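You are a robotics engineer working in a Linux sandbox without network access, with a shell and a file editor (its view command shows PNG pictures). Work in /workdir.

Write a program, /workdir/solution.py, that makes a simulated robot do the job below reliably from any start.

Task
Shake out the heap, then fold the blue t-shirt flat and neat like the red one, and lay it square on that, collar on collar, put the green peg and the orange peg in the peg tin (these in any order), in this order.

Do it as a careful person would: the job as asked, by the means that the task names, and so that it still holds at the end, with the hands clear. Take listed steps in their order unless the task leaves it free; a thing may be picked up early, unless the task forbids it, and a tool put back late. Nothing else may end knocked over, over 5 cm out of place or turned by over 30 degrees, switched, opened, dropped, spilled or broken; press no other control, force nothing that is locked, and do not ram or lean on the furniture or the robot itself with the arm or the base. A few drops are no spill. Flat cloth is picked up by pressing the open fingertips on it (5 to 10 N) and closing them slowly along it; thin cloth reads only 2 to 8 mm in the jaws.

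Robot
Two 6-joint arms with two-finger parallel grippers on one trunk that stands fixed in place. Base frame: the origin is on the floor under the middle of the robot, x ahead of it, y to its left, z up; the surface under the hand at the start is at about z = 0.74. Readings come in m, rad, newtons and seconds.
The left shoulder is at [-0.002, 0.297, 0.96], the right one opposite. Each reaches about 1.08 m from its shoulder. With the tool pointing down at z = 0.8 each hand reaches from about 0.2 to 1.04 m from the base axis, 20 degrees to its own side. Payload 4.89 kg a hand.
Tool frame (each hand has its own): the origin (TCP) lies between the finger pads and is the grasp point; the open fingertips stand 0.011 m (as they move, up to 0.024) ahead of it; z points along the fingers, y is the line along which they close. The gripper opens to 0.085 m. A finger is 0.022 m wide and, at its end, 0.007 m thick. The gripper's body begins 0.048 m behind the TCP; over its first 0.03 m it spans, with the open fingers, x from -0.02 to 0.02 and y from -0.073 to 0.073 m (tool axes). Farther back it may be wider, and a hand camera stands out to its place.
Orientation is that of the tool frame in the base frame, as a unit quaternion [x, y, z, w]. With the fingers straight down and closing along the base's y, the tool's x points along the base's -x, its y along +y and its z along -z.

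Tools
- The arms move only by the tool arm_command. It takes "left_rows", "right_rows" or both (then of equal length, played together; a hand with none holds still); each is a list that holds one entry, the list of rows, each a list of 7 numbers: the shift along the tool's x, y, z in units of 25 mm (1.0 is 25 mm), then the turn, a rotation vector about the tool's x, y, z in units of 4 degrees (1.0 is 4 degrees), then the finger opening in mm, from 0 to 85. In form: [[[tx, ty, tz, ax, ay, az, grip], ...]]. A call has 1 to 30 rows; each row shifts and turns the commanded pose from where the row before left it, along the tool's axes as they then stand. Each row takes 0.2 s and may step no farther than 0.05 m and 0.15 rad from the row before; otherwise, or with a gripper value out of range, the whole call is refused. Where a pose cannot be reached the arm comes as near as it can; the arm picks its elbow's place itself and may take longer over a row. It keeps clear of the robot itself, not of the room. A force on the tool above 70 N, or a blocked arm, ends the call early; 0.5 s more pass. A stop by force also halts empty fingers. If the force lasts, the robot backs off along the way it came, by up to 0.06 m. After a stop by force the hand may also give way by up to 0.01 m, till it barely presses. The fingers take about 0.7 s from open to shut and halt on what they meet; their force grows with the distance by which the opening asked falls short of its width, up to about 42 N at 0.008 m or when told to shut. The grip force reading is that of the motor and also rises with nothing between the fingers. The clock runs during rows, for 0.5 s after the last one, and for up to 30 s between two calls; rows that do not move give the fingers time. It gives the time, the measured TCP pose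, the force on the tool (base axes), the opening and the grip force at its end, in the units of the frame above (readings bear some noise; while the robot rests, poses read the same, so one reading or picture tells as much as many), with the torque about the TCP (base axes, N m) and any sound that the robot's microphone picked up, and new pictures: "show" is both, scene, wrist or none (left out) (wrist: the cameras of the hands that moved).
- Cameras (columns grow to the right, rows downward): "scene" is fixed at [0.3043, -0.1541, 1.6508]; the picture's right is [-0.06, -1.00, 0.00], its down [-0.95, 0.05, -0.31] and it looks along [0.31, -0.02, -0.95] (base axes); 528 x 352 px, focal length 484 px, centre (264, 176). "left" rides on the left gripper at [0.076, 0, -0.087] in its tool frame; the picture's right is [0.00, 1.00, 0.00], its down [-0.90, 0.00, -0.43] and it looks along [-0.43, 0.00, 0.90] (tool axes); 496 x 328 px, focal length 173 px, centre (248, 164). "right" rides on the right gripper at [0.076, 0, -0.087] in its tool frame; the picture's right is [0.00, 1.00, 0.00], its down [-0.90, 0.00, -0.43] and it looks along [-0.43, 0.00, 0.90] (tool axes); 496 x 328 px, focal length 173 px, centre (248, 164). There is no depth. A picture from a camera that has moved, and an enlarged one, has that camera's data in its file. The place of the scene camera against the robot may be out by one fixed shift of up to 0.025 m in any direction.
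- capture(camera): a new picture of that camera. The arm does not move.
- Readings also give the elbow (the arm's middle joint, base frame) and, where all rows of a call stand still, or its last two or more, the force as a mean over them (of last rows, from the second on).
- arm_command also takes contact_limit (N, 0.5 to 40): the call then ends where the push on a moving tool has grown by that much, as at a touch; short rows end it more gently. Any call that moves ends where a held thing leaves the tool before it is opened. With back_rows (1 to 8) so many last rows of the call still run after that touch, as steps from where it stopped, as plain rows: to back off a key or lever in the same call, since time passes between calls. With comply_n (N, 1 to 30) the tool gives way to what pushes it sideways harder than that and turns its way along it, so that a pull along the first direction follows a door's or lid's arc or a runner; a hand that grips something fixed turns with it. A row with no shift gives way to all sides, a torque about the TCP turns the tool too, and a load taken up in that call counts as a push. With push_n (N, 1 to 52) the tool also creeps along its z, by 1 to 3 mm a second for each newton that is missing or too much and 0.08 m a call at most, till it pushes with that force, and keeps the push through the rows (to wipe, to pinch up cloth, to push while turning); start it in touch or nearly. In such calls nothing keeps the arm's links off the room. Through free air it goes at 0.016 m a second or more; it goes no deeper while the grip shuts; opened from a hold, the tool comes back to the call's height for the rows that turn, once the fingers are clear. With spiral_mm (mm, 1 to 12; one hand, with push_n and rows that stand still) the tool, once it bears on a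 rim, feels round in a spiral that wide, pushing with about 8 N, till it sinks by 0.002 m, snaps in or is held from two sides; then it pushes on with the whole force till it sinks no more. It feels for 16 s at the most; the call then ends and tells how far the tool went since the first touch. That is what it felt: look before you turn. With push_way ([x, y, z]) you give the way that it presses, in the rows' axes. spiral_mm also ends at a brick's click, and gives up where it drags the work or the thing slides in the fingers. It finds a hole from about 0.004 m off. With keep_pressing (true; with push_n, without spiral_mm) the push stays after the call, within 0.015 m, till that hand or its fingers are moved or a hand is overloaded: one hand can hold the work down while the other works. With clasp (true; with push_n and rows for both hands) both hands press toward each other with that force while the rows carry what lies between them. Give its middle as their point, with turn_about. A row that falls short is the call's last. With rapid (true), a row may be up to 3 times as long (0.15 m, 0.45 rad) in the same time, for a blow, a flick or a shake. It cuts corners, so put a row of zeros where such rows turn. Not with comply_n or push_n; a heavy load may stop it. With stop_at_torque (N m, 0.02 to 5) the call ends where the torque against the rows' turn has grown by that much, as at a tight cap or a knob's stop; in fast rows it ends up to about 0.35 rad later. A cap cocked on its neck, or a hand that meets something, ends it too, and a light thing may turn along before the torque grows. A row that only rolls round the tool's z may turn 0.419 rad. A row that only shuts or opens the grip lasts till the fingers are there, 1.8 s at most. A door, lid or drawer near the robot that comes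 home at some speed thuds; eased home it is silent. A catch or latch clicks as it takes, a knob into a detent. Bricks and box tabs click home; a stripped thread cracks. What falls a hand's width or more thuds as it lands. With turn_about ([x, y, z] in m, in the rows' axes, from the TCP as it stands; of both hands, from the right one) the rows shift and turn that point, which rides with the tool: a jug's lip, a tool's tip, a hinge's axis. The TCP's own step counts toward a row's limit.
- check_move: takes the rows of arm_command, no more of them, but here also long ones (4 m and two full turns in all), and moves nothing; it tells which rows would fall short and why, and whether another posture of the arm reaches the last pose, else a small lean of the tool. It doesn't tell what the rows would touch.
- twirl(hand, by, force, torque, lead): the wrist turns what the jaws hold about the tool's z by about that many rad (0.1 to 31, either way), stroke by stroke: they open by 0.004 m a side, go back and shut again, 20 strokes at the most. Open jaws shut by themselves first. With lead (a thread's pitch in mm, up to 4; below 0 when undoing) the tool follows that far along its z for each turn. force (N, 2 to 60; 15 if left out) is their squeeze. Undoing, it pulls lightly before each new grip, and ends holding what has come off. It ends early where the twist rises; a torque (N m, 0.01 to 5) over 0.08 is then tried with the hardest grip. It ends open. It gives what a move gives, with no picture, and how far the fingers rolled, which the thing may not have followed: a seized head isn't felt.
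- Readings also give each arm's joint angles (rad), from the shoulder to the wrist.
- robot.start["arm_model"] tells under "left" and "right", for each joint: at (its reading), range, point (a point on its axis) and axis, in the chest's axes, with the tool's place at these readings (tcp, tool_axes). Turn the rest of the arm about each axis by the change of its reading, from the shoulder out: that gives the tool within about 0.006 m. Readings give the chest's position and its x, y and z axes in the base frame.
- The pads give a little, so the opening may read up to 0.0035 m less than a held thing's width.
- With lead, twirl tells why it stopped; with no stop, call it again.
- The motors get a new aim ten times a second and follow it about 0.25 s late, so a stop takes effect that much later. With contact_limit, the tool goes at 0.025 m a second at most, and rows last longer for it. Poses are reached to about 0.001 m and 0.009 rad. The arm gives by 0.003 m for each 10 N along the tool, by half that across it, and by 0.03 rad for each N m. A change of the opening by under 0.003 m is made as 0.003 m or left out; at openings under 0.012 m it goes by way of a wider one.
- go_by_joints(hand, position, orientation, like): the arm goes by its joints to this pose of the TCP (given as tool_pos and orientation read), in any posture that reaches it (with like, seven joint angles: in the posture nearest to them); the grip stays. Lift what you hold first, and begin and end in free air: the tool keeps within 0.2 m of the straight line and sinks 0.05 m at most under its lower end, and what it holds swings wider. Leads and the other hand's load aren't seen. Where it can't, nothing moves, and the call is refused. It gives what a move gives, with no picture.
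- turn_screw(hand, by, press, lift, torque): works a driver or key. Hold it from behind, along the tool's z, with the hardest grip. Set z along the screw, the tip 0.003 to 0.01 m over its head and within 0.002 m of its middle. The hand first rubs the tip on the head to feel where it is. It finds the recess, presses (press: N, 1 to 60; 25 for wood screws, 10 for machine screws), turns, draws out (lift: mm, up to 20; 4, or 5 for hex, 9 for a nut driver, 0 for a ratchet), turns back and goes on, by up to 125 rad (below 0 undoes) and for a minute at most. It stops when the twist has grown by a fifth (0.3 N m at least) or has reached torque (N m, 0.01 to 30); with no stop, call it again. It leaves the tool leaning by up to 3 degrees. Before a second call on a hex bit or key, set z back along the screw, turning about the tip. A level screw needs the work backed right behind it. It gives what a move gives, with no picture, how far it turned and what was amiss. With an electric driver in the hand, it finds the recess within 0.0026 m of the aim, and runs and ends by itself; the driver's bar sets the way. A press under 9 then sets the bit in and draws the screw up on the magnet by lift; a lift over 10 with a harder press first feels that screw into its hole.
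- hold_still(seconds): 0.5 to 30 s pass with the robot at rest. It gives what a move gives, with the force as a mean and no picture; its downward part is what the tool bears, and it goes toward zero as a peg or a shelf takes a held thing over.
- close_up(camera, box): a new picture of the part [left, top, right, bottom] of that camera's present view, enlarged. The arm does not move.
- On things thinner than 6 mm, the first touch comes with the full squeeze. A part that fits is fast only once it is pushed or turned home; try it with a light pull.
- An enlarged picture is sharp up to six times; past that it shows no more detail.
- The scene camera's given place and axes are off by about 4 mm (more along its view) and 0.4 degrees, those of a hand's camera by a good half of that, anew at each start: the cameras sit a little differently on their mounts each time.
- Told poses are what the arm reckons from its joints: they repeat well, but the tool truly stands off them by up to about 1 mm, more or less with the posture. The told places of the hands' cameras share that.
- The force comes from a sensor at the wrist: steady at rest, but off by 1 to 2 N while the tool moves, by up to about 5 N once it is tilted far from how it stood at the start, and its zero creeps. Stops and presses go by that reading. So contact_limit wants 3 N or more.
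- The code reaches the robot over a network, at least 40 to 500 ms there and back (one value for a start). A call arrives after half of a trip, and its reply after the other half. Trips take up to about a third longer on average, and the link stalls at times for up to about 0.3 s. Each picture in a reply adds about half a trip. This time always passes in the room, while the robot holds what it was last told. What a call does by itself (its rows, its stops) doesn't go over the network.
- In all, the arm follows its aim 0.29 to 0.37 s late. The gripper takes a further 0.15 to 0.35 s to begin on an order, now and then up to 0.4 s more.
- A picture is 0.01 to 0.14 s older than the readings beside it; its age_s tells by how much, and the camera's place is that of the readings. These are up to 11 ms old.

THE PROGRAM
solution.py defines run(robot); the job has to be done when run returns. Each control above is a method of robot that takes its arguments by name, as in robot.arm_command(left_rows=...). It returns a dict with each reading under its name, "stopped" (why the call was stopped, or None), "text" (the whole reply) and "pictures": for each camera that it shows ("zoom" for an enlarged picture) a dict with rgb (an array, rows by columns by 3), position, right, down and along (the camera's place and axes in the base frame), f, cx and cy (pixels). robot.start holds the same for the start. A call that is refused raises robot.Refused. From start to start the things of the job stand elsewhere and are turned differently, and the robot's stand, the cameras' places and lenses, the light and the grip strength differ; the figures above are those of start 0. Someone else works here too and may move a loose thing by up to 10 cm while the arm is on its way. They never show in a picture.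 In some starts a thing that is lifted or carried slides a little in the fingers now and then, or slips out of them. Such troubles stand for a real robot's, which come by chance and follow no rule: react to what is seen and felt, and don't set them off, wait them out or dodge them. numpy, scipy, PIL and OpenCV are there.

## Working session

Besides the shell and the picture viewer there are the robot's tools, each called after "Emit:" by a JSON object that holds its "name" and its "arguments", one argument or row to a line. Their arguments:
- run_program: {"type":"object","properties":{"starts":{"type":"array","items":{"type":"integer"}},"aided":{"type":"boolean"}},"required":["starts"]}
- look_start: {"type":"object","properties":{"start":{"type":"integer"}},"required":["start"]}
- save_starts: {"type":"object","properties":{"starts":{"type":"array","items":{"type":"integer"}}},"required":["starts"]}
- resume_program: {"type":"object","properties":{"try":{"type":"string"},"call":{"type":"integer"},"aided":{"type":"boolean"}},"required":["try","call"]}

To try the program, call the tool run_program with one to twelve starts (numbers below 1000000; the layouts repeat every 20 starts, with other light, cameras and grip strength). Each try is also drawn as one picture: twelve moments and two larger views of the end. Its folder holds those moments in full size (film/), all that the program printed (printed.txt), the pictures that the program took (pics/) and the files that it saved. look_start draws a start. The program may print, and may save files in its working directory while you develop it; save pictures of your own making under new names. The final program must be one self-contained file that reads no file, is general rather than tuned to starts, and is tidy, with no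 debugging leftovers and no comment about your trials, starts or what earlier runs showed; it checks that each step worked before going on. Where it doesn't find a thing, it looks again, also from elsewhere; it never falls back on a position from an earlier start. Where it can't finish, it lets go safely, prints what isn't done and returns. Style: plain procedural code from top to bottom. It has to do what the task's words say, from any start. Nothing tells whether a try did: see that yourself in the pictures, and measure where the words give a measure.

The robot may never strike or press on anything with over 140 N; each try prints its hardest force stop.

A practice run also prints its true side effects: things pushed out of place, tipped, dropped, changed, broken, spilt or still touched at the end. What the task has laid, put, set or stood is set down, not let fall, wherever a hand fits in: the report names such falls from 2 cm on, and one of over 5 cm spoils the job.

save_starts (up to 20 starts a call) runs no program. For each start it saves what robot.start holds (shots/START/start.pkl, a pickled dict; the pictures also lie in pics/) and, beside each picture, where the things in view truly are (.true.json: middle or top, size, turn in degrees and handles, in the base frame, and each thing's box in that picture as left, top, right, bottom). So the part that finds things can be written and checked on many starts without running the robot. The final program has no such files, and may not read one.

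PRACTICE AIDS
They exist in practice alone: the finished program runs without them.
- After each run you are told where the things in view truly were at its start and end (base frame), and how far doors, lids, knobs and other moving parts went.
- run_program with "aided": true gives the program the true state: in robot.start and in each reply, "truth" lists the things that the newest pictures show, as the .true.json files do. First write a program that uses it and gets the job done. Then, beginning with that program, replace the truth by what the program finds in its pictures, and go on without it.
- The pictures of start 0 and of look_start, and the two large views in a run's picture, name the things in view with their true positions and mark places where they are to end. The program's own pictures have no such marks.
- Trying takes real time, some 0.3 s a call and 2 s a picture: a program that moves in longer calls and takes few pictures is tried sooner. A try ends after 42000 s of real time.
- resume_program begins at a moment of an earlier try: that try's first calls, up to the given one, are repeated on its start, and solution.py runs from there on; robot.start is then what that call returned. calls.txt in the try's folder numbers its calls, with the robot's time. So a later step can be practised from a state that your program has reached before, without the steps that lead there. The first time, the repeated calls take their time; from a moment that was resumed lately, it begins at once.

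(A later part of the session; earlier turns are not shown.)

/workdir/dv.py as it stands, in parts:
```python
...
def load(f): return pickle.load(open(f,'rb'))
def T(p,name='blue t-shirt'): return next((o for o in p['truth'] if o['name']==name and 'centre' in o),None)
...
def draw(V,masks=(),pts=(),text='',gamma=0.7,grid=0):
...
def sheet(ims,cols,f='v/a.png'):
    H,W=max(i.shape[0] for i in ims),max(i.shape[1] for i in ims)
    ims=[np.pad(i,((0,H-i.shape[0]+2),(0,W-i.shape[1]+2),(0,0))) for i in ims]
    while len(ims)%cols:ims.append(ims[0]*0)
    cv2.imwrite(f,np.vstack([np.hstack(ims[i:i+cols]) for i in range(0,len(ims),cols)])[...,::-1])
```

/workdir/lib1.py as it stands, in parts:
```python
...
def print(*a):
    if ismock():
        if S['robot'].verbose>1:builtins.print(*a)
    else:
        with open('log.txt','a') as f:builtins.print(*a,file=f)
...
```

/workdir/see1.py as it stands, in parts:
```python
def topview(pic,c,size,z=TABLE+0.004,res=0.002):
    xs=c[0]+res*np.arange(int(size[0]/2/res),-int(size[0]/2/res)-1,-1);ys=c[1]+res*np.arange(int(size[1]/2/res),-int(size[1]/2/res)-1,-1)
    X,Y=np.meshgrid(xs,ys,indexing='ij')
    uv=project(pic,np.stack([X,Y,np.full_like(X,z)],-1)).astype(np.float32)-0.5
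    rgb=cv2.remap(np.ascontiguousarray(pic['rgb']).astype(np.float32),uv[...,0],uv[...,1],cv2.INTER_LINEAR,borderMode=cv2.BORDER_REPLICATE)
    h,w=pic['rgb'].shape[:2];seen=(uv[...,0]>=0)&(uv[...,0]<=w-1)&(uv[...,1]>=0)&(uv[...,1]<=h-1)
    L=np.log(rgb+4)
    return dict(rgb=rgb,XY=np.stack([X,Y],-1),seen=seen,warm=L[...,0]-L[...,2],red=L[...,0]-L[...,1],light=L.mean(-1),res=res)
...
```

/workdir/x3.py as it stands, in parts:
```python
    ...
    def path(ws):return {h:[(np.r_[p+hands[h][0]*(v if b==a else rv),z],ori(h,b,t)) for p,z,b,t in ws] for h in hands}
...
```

```bash
cd /workdir; cat > e.py <<'E'
exec(open('/workdir/dv.py').read())
ims=[]
for f in sorted(glob.glob('data/008*/k*_side.pkl')):
    p=load(f)
    V=topview(p,(0.52,0.0),(0.55,0.45),0.75,0.0018);ims.append(draw(V,[],[],f.split('start')[-1][:-4],0.8,0.05))
for f in sorted(glob.glob('data/008*/k*_tin.pkl'))+sorted(glob.glob('data/008*/k05_pegs.pkl'))[:2]:
    p=load(f);c=T(p,'peg tin')['centre']
    V=topview(p,(c[0],c[1]-0.05),(0.24,0.25),0.75,0.001);ims.append(draw(V,[],[],f.split('start')[-1][:-4],0.8,0.05))
sheet(ims,6)
def col(V,q,r=0.004):
    m=np.linalg.norm(V['XY']-q[:2],axis=2)<r;return np.array([np.median(V[k][m]) for k in('warm','red','light')])
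for f in sorted(glob.glob('data/008*/k*_side.pkl')):
    p=load(f);V=topview(p,(0.52,0.0),(0.55,0.45),0.755,0.001);t=np.array(T(p,'peg tin')['centre']);r=np.array(T(p,'folded red t-shirt')['centre'])
    print(f[-16:],'green',col(V,np.array(T(p,'green peg')['centre'])),'orange',col(V,np.array(T(p,'orange peg')['centre'])),'tin',col(V,t,0.02),'red',col(V,r+[0.06,0,0],0.02),'table',col(V,t+[0,0.07,0],0.01),'mat',col(V,t+[-0.05,-0.21,0],0.01))
E
python3 e.py
```

```text
220/k03_side.pkl green [ 0.095 -0.239  4.682] orange [0.867 0.518 4.748] tin [1.206 0.338 4.256] red [1.248 1.056 4.015] table [0.465 0.157 4.038] mat [0.779 0.326 4.626]
226/k03_side.pkl green [ 0.022 -0.461  4.384] orange [1.107 0.646 4.687] tin [1.334 0.375 4.218] red [1.183 1.043 4.068] table [0.711 0.264 3.567] mat [0.761 0.336 4.612]
229/k03_side.pkl green [ 0.012 -0.398  4.516] orange [0.902 0.561 4.713] tin [1.27  0.318 4.45 ] red [1.111 1.006 4.148] table [0.768 0.325 3.711] mat [0.696 0.311 4.672]Traceback (most recent call last):
  File "/workdir/e.py", line 13, in <module>
    p=load(f);V=topview(p,(0.52,0.0),(0.55,0.45),0.755,0.001);t=np.array(T(p,'peg tin')['centre']);r=np.array(T(p,'folded red t-shirt')['centre'])
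                                                                                                              ~~~~~~~~~~~~~~~~~~~~~~~~~^^^^^^^^^^
TypeError: 'NoneType' object is not subscriptable
```

View /workdir/v/a.png

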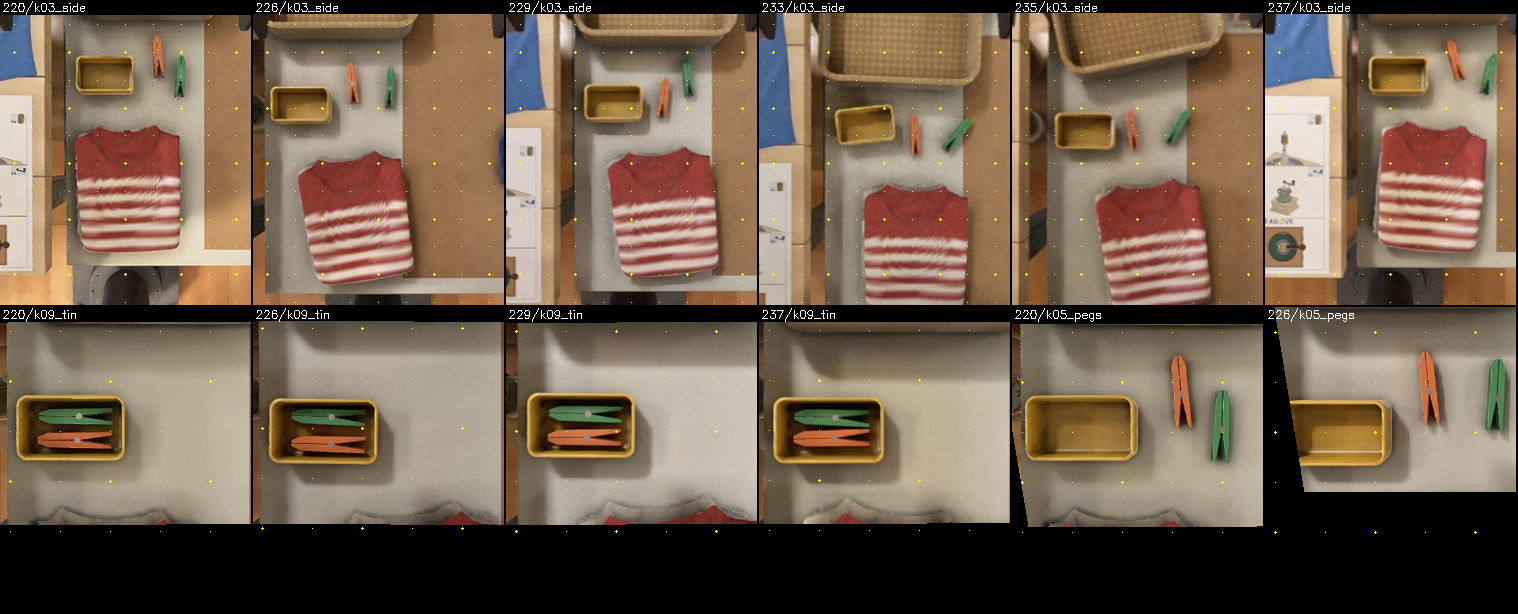

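```bash
cd /workdir; cat > e.py <<'E'
exec(open('/workdir/dv.py').read())
import os
for d in sorted(glob.glob('data/00*')):
    last={}
    for f in sorted(glob.glob(d+'/k*.pkl')):
        for o in load(f)['truth']:
            if 'centre' not in o or o['name'] in('blue t-shirt',):continue
            c=np.array(o['centre'])
            if o['name'] in last and np.linalg.norm(c-last[o['name']])>0.002 and not('008' in d and 'peg' in o['name'] and os.path.basename(f)>'k05_z'):print(f,o['name'],last[o['name']],c)
            last[o['name']]=c
s=pickle.load(open('shots/0/start.pkl','rb'));print(np.array(s['arm_model']['left']['range']))
import json
for k in range(20):
    O={o['name']:o for c in('scene','left','right') for o in json.load(open(f'shots/{k}/pics/000_{c}.true.json'))['things'] if 'centre' in o}
    b=np.array(O['blue t-shirt']['centre'][:2]);g=lambda n:(np.r_[np.array(O[n]['centre'][:2])-b,O[n]['yaw']] if n in O else None)
    print(k,b,'red',g('folded red t-shirt'),'gr',g('green peg'),'or',g('orange peg'),'tin',g('peg tin'))
E
python3 e.py; grep -A8 ' lay2 \[' data/009_start255/log.txt | cut -c1-140
```

```text
data/009_start247/k22_pressed.pkl folded red t-shirt [0.412 0.018 0.771] [0.415 0.019 0.771]
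data/009_start247/k22_pressed.pkl folded cream t-shirt [0.422 0.017 0.75 ] [0.424 0.018 0.75 ]
data/009_start249/k09_folds.pkl folded red t-shirt [ 0.414 -0.053  0.771] [ 0.413 -0.051  0.771]
data/009_start249/k09_folds.pkl folded cream t-shirt [ 0.426 -0.045  0.75 ] [ 0.425 -0.043  0.75 ]
data/009_start253/k02_pile.pkl dry crust [0.796 0.535 0.855] [0.84  0.536 0.855]
data/009_start253/k03_heap.pkl dry crust [0.84  0.536 0.855] [0.796 0.535 0.855]
data/009_start253/k03_heap.pkl dry crust [0.796 0.535 0.855] [0.84  0.536 0.855]
data/009_start253/k04_lay1.pkl dry crust [0.84  0.536 0.855] [0.796 0.535 0.855]
data/009_start253/k04_lay1.pkl dry crust [0.796 0.535 0.855] [0.84  0.536 0.855]
data/009_start253/k05_lay2.pkl dry crust [0.84  0.536 0.855] [0.796 0.535 0.855]
data/009_start253/k05_lay2.pkl dry crust [0.796 0.535 0.855] [0.84  0.536 0.855]
data/009_start253/k06_olay2.pkl dry crust [0.84  0.536 0.855] [0.796 0.535 0.855]
data/009_start253/k06_olay2.pkl dry crust [0.796 0.535 0.855] [0.84  0.536 0.855]
data/009_start253/k07_lay3.pkl dry crust [0.84  0.536 0.855] [0.796 0.535 0.855]
data/009_start253/k07_lay3.pkl dry crust [0.796 0.535 0.855] [0.84  0.536 0.855]
data/009_start253/k08_olay3.pkl dry crust [0.84  0.536 0.855] [0.796 0.535 0.855]
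data/009_start253/k08_olay3.pkl dry crust [0.796 0.535 0.855] [0.84  0.536 0.855]
data/009_start253/k09_foldh.pkl dry crust [0.84  0.536 0.855] [0.796 0.535 0.855]
data/009_start253/k09_foldh.pkl dry crust [0.796 0.535 0.855] [0.84  0.536 0.855]
data/009_start253/k10_folds.pkl dry crust [0.84  0.536 0.855] [0.796 0.535 0.855]
data/009_start253/k10_folds.pkl dry crust [0.796 0.535 0.855] [0.84  0.536 0.855]
data/009_start253/k11_ofolds.pkl dry crust [0.84  0.536 0.855] [0.796 0.535 0.855]
data/009_start253/k11_ofolds.pkl dry crust [0.796 0.535 0.855] [0.84  0.536 0.855]
data/009_start253/k12_foldh.pkl dry crust [0.84  0.536 0.855] [0.796 0.535 0.855]
data/009_start253/k12_foldh.pkl dry crust [0.796 0.535 0.855] [0.84  0.536 0.855]
data/009_start253/k13_folds.pkl dry crust [0.84  0.536 0.855] [0.796 0.535 0.855]
data/009_start253/k13_folds.pkl dry crust [0.796 0.535 0.855] [0.84  0.536 0.855]
data/009_start253/k14_ofolds.pkl dry crust [0.84  0.536 0.855] [0.796 0.535 0.855]
data/009_start253/k14_ofolds.pkl dry crust [0.796 0.535 0.855] [0.84  0.536 0.855]
data/009_start253/k15_half.pkl dry crust [0.84  0.536 0.855] [0.796 0.535 0.855]
data/009_start253/k15_half.pkl dry crust [0.796 0.535 0.855] [0.84  0.536 0.855]
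data/009_start253/k16_ohalf.pkl dry crust [0.84  0.536 0.855] [0.796 0.535 0.855]
data/009_start253/k16_ohalf.pkl dry crust [0.796 0.535 0.855] [0.84  0.536 0.855]
data/009_start253/k17_scoop.pkl dry crust [0.84  0.536 0.855] [0.796 0.535 0.855]
data/009_start253/k17_scoop.pkl dry crust [0.796 0.535 0.855] [0.84  0.536 0.855]
data/009_start253/k18_hang.pkl dry crust [0.84  0.536 0.855] [0.796 0.535 0.855]
data/009_start253/k18_hang.pkl dry crust [0.796 0.535 0.855] [0.84  0.536 0.855]
data/009_start253/k19_placed.pkl dry crust [0.84  0.536 0.855] [0.796 0.535 0.855]
data/009_start253/k19_placed.pkl dry crust [0.796 0.535 0.855] [0.84  0.536 0.855]
data/009_start253/k20_end.pkl dry crust [0.84  0.536 0.855] [0.796 0.535 0.855]
data/009_start255/k02_pile.pkl dry crust [0.796 0.584 0.855] [0.84  0.586 0.855]
data/009_start255/k03_heap.pkl dry crust [0.84  0.586 0.855] [0.796 0.584 0.855]
data/009_start255/k03_heap.pkl dry crust [0.796 0.584 0.855] [0.84  0.586 0.855]
data/009_start255/k04_lay1.pkl dry crust [0.84  0.586 0.855] [0.796 0.584 0.855]
data/009_start255/k04_lay1.pkl dry crust [0.796 0.584 0.855] [0.84  0.586 0.855]
data/009_start255/k05_lay2.pkl dry crust [0.84  0.586 0.855] [0.796 0.584 0.855]
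data/009_start255/k05_lay2.pkl dry crust [0.796 0.584 0.855] [0.84  0.586 0.855]
data/009_start255/k06_olay2.pkl dry crust [0.84  0.586 0.855] [0.796 0.584 0.855]
data/009_start255/k06_olay2.pkl dry crust [0.796 0.584 0.855] [0.84  0.586 0.855]
data/009_start255/k07_pull.pkl folded red t-shirt [ 0.359 -0.035  0.771] [ 0.352 -0.02   0.771]
data/009_start255/k07_pull.pkl folded cream t-shirt [ 0.371 -0.025  0.75 ] [ 0.366 -0.013  0.75 ]
data/009_start255/k07_pull.pkl dry crust [0.84  0.586 0.855] [0.796 0.584 0.855]
data/009_start255/k07_pull.pkl dry crust [0.796 0.584 0.855] [0.84  0.586 0.855]
data/009_start255/k08_opull.pkl dry crust [0.84  0.586 0.855] [0.796 0.584 0.855]
data/009_start255/k08_opull.pkl dry crust [0.796 0.584 0.855] [0.84  0.586 0.855]
data/009_start255/k09_foldh.pkl dry crust [0.84  0.586 0.855] [0.796 0.584 0.855]
data/009_start255/k09_foldh.pkl dry crust [0.796 0.584 0.855] [0.84  0.586 0.855]
data/009_start255/k10_folds.pkl dry crust [0.84  0.586 0.855] [0.796 0.584 0.855]
data/009_start255/k10_folds.pkl dry crust [0.796 0.584 0.855] [0.84  0.586 0.855]
data/009_start255/k11_ofolds.pkl dry crust [0.84  0.586 0.855] [0.796 0.584 0.855]
data/009_start255/k11_ofolds.pkl dry crust [0.796 0.584 0.855] [0.84  0.586 0.855]
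data/009_start255/k12_foldh.pkl dry crust [0.84  0.586 0.855] [0.796 0.584 0.855]
data/009_start255/k12_foldh.pkl dry crust [0.796 0.584 0.855] [0.84  0.586 0.855]
data/009_start255/k13_folds.pkl dry crust [0.84  0.586 0.855] [0.796 0.584 0.855]
data/009_start255/k13_folds.pkl dry crust [0.796 0.584 0.855] [0.84  0.586 0.855]
data/009_start255/k14_ofolds.pkl dry crust [0.84  0.586 0.855] [0.796 0.584 0.855]
data/009_start255/k14_ofolds.pkl dry crust [0.796 0.584 0.855] [0.84  0.586 0.855]
data/009_start256/k02_pile.pkl dry crust [0.796 0.585 0.855] [0.84  0.586 0.855]
data/009_start256/k03_heap.pkl dry crust [0.84  0.586 0.855] [0.796 0.585 0.855]
data/009_start256/k03_heap.pkl dry crust [0.796 0.585 0.855] [0.84  0.586 0.855]
data/009_start256/k04_lay1.pkl dry crust [0.84  0.586 0.855] [0.796 0.585 0.855]
data/009_start256/k04_lay1.pkl dry crust [0.796 0.585 0.855] [0.84  0.586 0.855]
data/009_start256/k05_lay2.pkl dry crust [0.84  0.586 0.855] [0.796 0.585 0.855]
data/009_start256/k05_lay2.pkl dry crust [0.796 0.585 0.855] [0.84  0.586 0.855]
data/009_start256/k06_olay2.pkl dry crust [0.84  0.586 0.855] [0.796 0.585 0.855]
data/009_start256/k06_olay2.pkl dry crust [0.796 0.585 0.855] [0.84  0.586 0.855]
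data/009_start256/k07_foldh.pkl dry crust [0.84  0.586 0.855] [0.796 0.585 0.855]
data/009_start256/k07_foldh.pkl dry crust [0.796 0.585 0.855] [0.84  0.586 0.855]
data/009_start256/k08_folds.pkl dry crust [0.84  0.586 0.855] [0.796 0.585 0.855]
data/009_start256/k08_folds.pkl dry crust [0.796 0.585 0.855] [0.84  0.586 0.855]
data/009_start256/k09_ofolds.pkl dry crust [0.84  0.586 0.855] [0.796 0.585 0.855]
data/009_start256/k09_ofolds.pkl dry crust [0.796 0.585 0.855] [0.84  0.586 0.855]
data/009_start256/k10_folds.pkl dry crust [0.84  0.586 0.855] [0.796 0.585 0.855]
data/009_start256/k10_folds.pkl dry crust [0.796 0.585 0.855] [0.84  0.586 0.855]
data/009_start256/k11_foldh.pkl dry crust [0.84  0.586 0.855] [0.796 0.585 0.855]
data/009_start256/k11_foldh.pkl dry crust [0.796 0.585 0.855] [0.84  0.586 0.855]
data/009_start256/k12_ofoldh.pkl dry crust [0.84  0.586 0.855] [0.796 0.585 0.855]
data/009_start256/k12_ofoldh.pkl dry crust [0.796 0.585 0.855] [0.84  0.586 0.855]
data/009_start256/k13_half.pkl coffee tray leaflet [ 0.849 -0.385  0.873] [ 0.852 -0.384  0.873]
data/009_start256/k13_half.pkl dry crust [0.84  0.586 0.855] [0.796 0.585 0.855]
data/009_start256/k13_half.pkl dry crust [0.796 0.585 0.855] [0.84  0.586 0.855]
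data/009_start256/k14_ohalf.pkl dry crust [0.84  0.586 0.855] [0.796 0.585 0.855]
data/009_start256/k14_ohalf.pkl dry crust [0.796 0.585 0.855] [0.84  0.586 0.855]
data/009_start256/k15_scoop.pkl dry crust [0.84  0.586 0.855] [0.796 0.585 0.855]
data/009_start256/k15_scoop.pkl dry crust [0.796 0.585 0.855] [0.84  0.586 0.855]
data/009_start256/k16_hang.pkl dry crust [0.84  0.586 0.855] [0.796 0.585 0.855]
data/009_start256/k16_hang.pkl dry crust [0.796 0.585 0.855] [0.84  0.586 0.855]
data/009_start256/k17_placed.pkl dry crust [0.84  0.586 0.855] [0.796 0.585 0.855]
data/009_start256/k17_placed.pkl dry crust [0.796 0.585 0.855] [0.84  0.586 0.855]
data/009_start256/k18_end.pkl dry crust [0.84  0.586 0.855] [0.796 0.585 0.855]
data/009_start256/k18_end.pkl dry crust [0.796 0.585 0.855] [0.84  0.586 0.855]
data/009_start256/k19_oend.pkl dry crust [0.84  0.586 0.855] [0.796 0.585 0.855]
data/009_start256/k19_oend.pkl dry crust [0.796 0.585 0.855] [0.84  0.586 0.855]
[[-2.967  2.967]
 [-1.658  1.955]
 [ 0.     0.   ]
 [ 0.035  2.862]
 [-1.152  4.765]
 [-2.967  2.967]
 [-3.054  3.054]]
0 [ 0.577 -0.431] red [ -0.121   0.425 -89.   ] gr [ 0.079  0.332 -2.   ] or [0.114 0.372 5.   ] tin [  0.078   0.466 -90.   ]
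1 [ 0.483 -0.319] red [ -0.133   0.375 -91.   ] gr [  0.096   0.309 -17.   ] or [0.081 0.354 3.   ] tin [  0.072   0.454 -90.   ]
2 [ 0.527 -0.431] red [ -0.114   0.418 -90.   ] gr [ 0.078  0.326 -6.   ] or [0.078 0.378 8.   ] tin [  0.078   0.466 -90.   ]
3 [ 0.477 -0.331] red [ -0.114   0.398 -89.   ] gr [0.093 0.332 0.   ] or [0.078 0.378 8.   ] tin [  0.078   0.466 -90.   ]
4 [ 0.577 -0.381] red [ -0.116   0.39  -89.   ] gr [0.087 0.296 9.   ] or [ 0.079  0.347 11.   ] tin [  0.078   0.466 -90.   ]
5 [ 0.527 -0.381] red [ -0.121   0.382 -94.   ] gr [  0.098   0.315 -31.   ] or [0.093 0.384 2.   ] tin [  0.078   0.466 -90.   ]
6 [ 0.533 -0.319] red [ -0.124   0.356 -82.   ] gr [ 0.107  0.297 -3.   ] or [0.114 0.365 6.   ] tin [  0.072   0.454 -90.   ]
7 [ 0.533 -0.369] red [ -0.121   0.387 -93.   ] gr [0.079 0.312 3.   ] or [ 0.079  0.365 11.   ] tin [  0.072   0.454 -90.   ]
8 [ 0.527 -0.431] red [ -0.107   0.411 -89.   ] gr [0.084 0.323 5.   ] or [ 0.083  0.383 10.   ] tin [  0.078   0.466 -90.   ]
9 [ 0.533 -0.419] red [ -0.119   0.366 -85.   ] gr [0.123 0.321 6.   ] or [ 0.084  0.365 -7.   ] tin [  0.072   0.454 -90.   ]
10 [ 0.483 -0.269] red [ -0.132   0.386 -87.   ] gr [  0.062   0.32  -10.   ] or [0.072 0.366 8.   ] tin [  0.072   0.454 -90.   ]
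11 [ 0.477 -0.331] red [ -0.119   0.414 -87.   ] gr [  0.085   0.318 -17.   ] or [ 0.089  0.376 21.   ] tin [  0.078   0.466 -90.   ]
12 [ 0.583 -0.369] red [ -0.126   0.406 -86.   ] gr [ 0.067  0.302 11.   ] or [ 0.072  0.356 15.   ] tin [  0.072   0.454 -90.   ]
13 [ 0.483 -0.419] red [ -0.128   0.365 -92.   ] gr [  0.072   0.286 -38.   ] or [0.071 0.364 2.   ] tin [  0.087   0.452 -84.   ]
14 [ 0.533 -0.419] red [ -0.119   0.409 -89.   ] gr [ 0.072  0.314 -6.   ] or [0.075 0.362 2.   ] tin [  0.072   0.454 -90.   ]
15 [ 0.483 -0.369] red [ -0.124   0.334 -83.   ] gr [  0.082   0.292 -31.   ] or [0.076 0.373 9.   ] tin [  0.072   0.454 -90.   ]
16 [ 0.483 -0.369] red [ -0.127   0.368 -84.   ] gr [ 0.077  0.297 91.   ] or [0.075 0.368 9.   ] tin [  0.072   0.454 -90.   ]
17 [ 0.577 -0.481] red [ -0.115   0.41  -95.   ] gr [  0.086   0.304 -12.   ] or [ 0.109  0.365 17.   ] tin [  0.078   0.466 -90.   ]
18 [ 0.583 -0.369] red [ -0.128   0.389 -88.   ] gr [   0.058    0.304 -132.   ] or [ 0.094  0.368 11.   ] tin [  0.072   0.454 -90.   ]
19 [ 0.527 -0.431] red [ -0.129   0.39  -89.   ] gr [  0.074   0.306 -21.   ] or [ 0.063  0.368 21.   ] tin [  0.078   0.466 -90.   ]
    lay2 [ 0.72  -0.19   0.73  -0.474  0.434 -0.525  0.394 -0.222] neck [0.321, -0.33, 0.743] 0.86 0.781
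24 approach t=73.9 l:[ 0.52 -0.19  0.77] F[-1  0  1] o=36.0 r:[ 0.438 -0.512  0.77 ] F[0 1 1] o=36.0  
25 pinch t=79.0 l:[ 0.52  -0.191  0.766] F[ 0 -1  8] o=3.2 r:[ 0.438 -0.512  0.768] F[-1  2  8] o=5.8  
26 pull t=81.3 l:[ 0.436 -0.135  0.775] F[  1 -19   1] o=3.2 r:[ 0.433 -0.525  0.772] F[-1 19  1] o=6.1  
27 release t=84.5 l:[ 0.437 -0.111  0.852] F[0 0 0] o=29.9 r:[ 0.434 -0.55   0.853] F[0 0 0] o=29.5  
28 look t=88.4 r:[ 0.545 -0.373  1.151] F[0 0 0] o=85.3 l:[0.487 0.126 0.971] F[-2  0  1] o=36.0  
    pull [ 0.608 -0.129  0.668 -0.426  0.433 -0.531  0.366 -0.269] neck [0.305, -0.369, 0.743] 0.69 0.789
31 approach t=91.8 r:[ 0.586 -0.152  0.768] F[0 0 0] o=36.0  
32 pinch t=95.3 r:[ 0.587 -0.152  0.766] F[-1  0  7] o=3.2  
```

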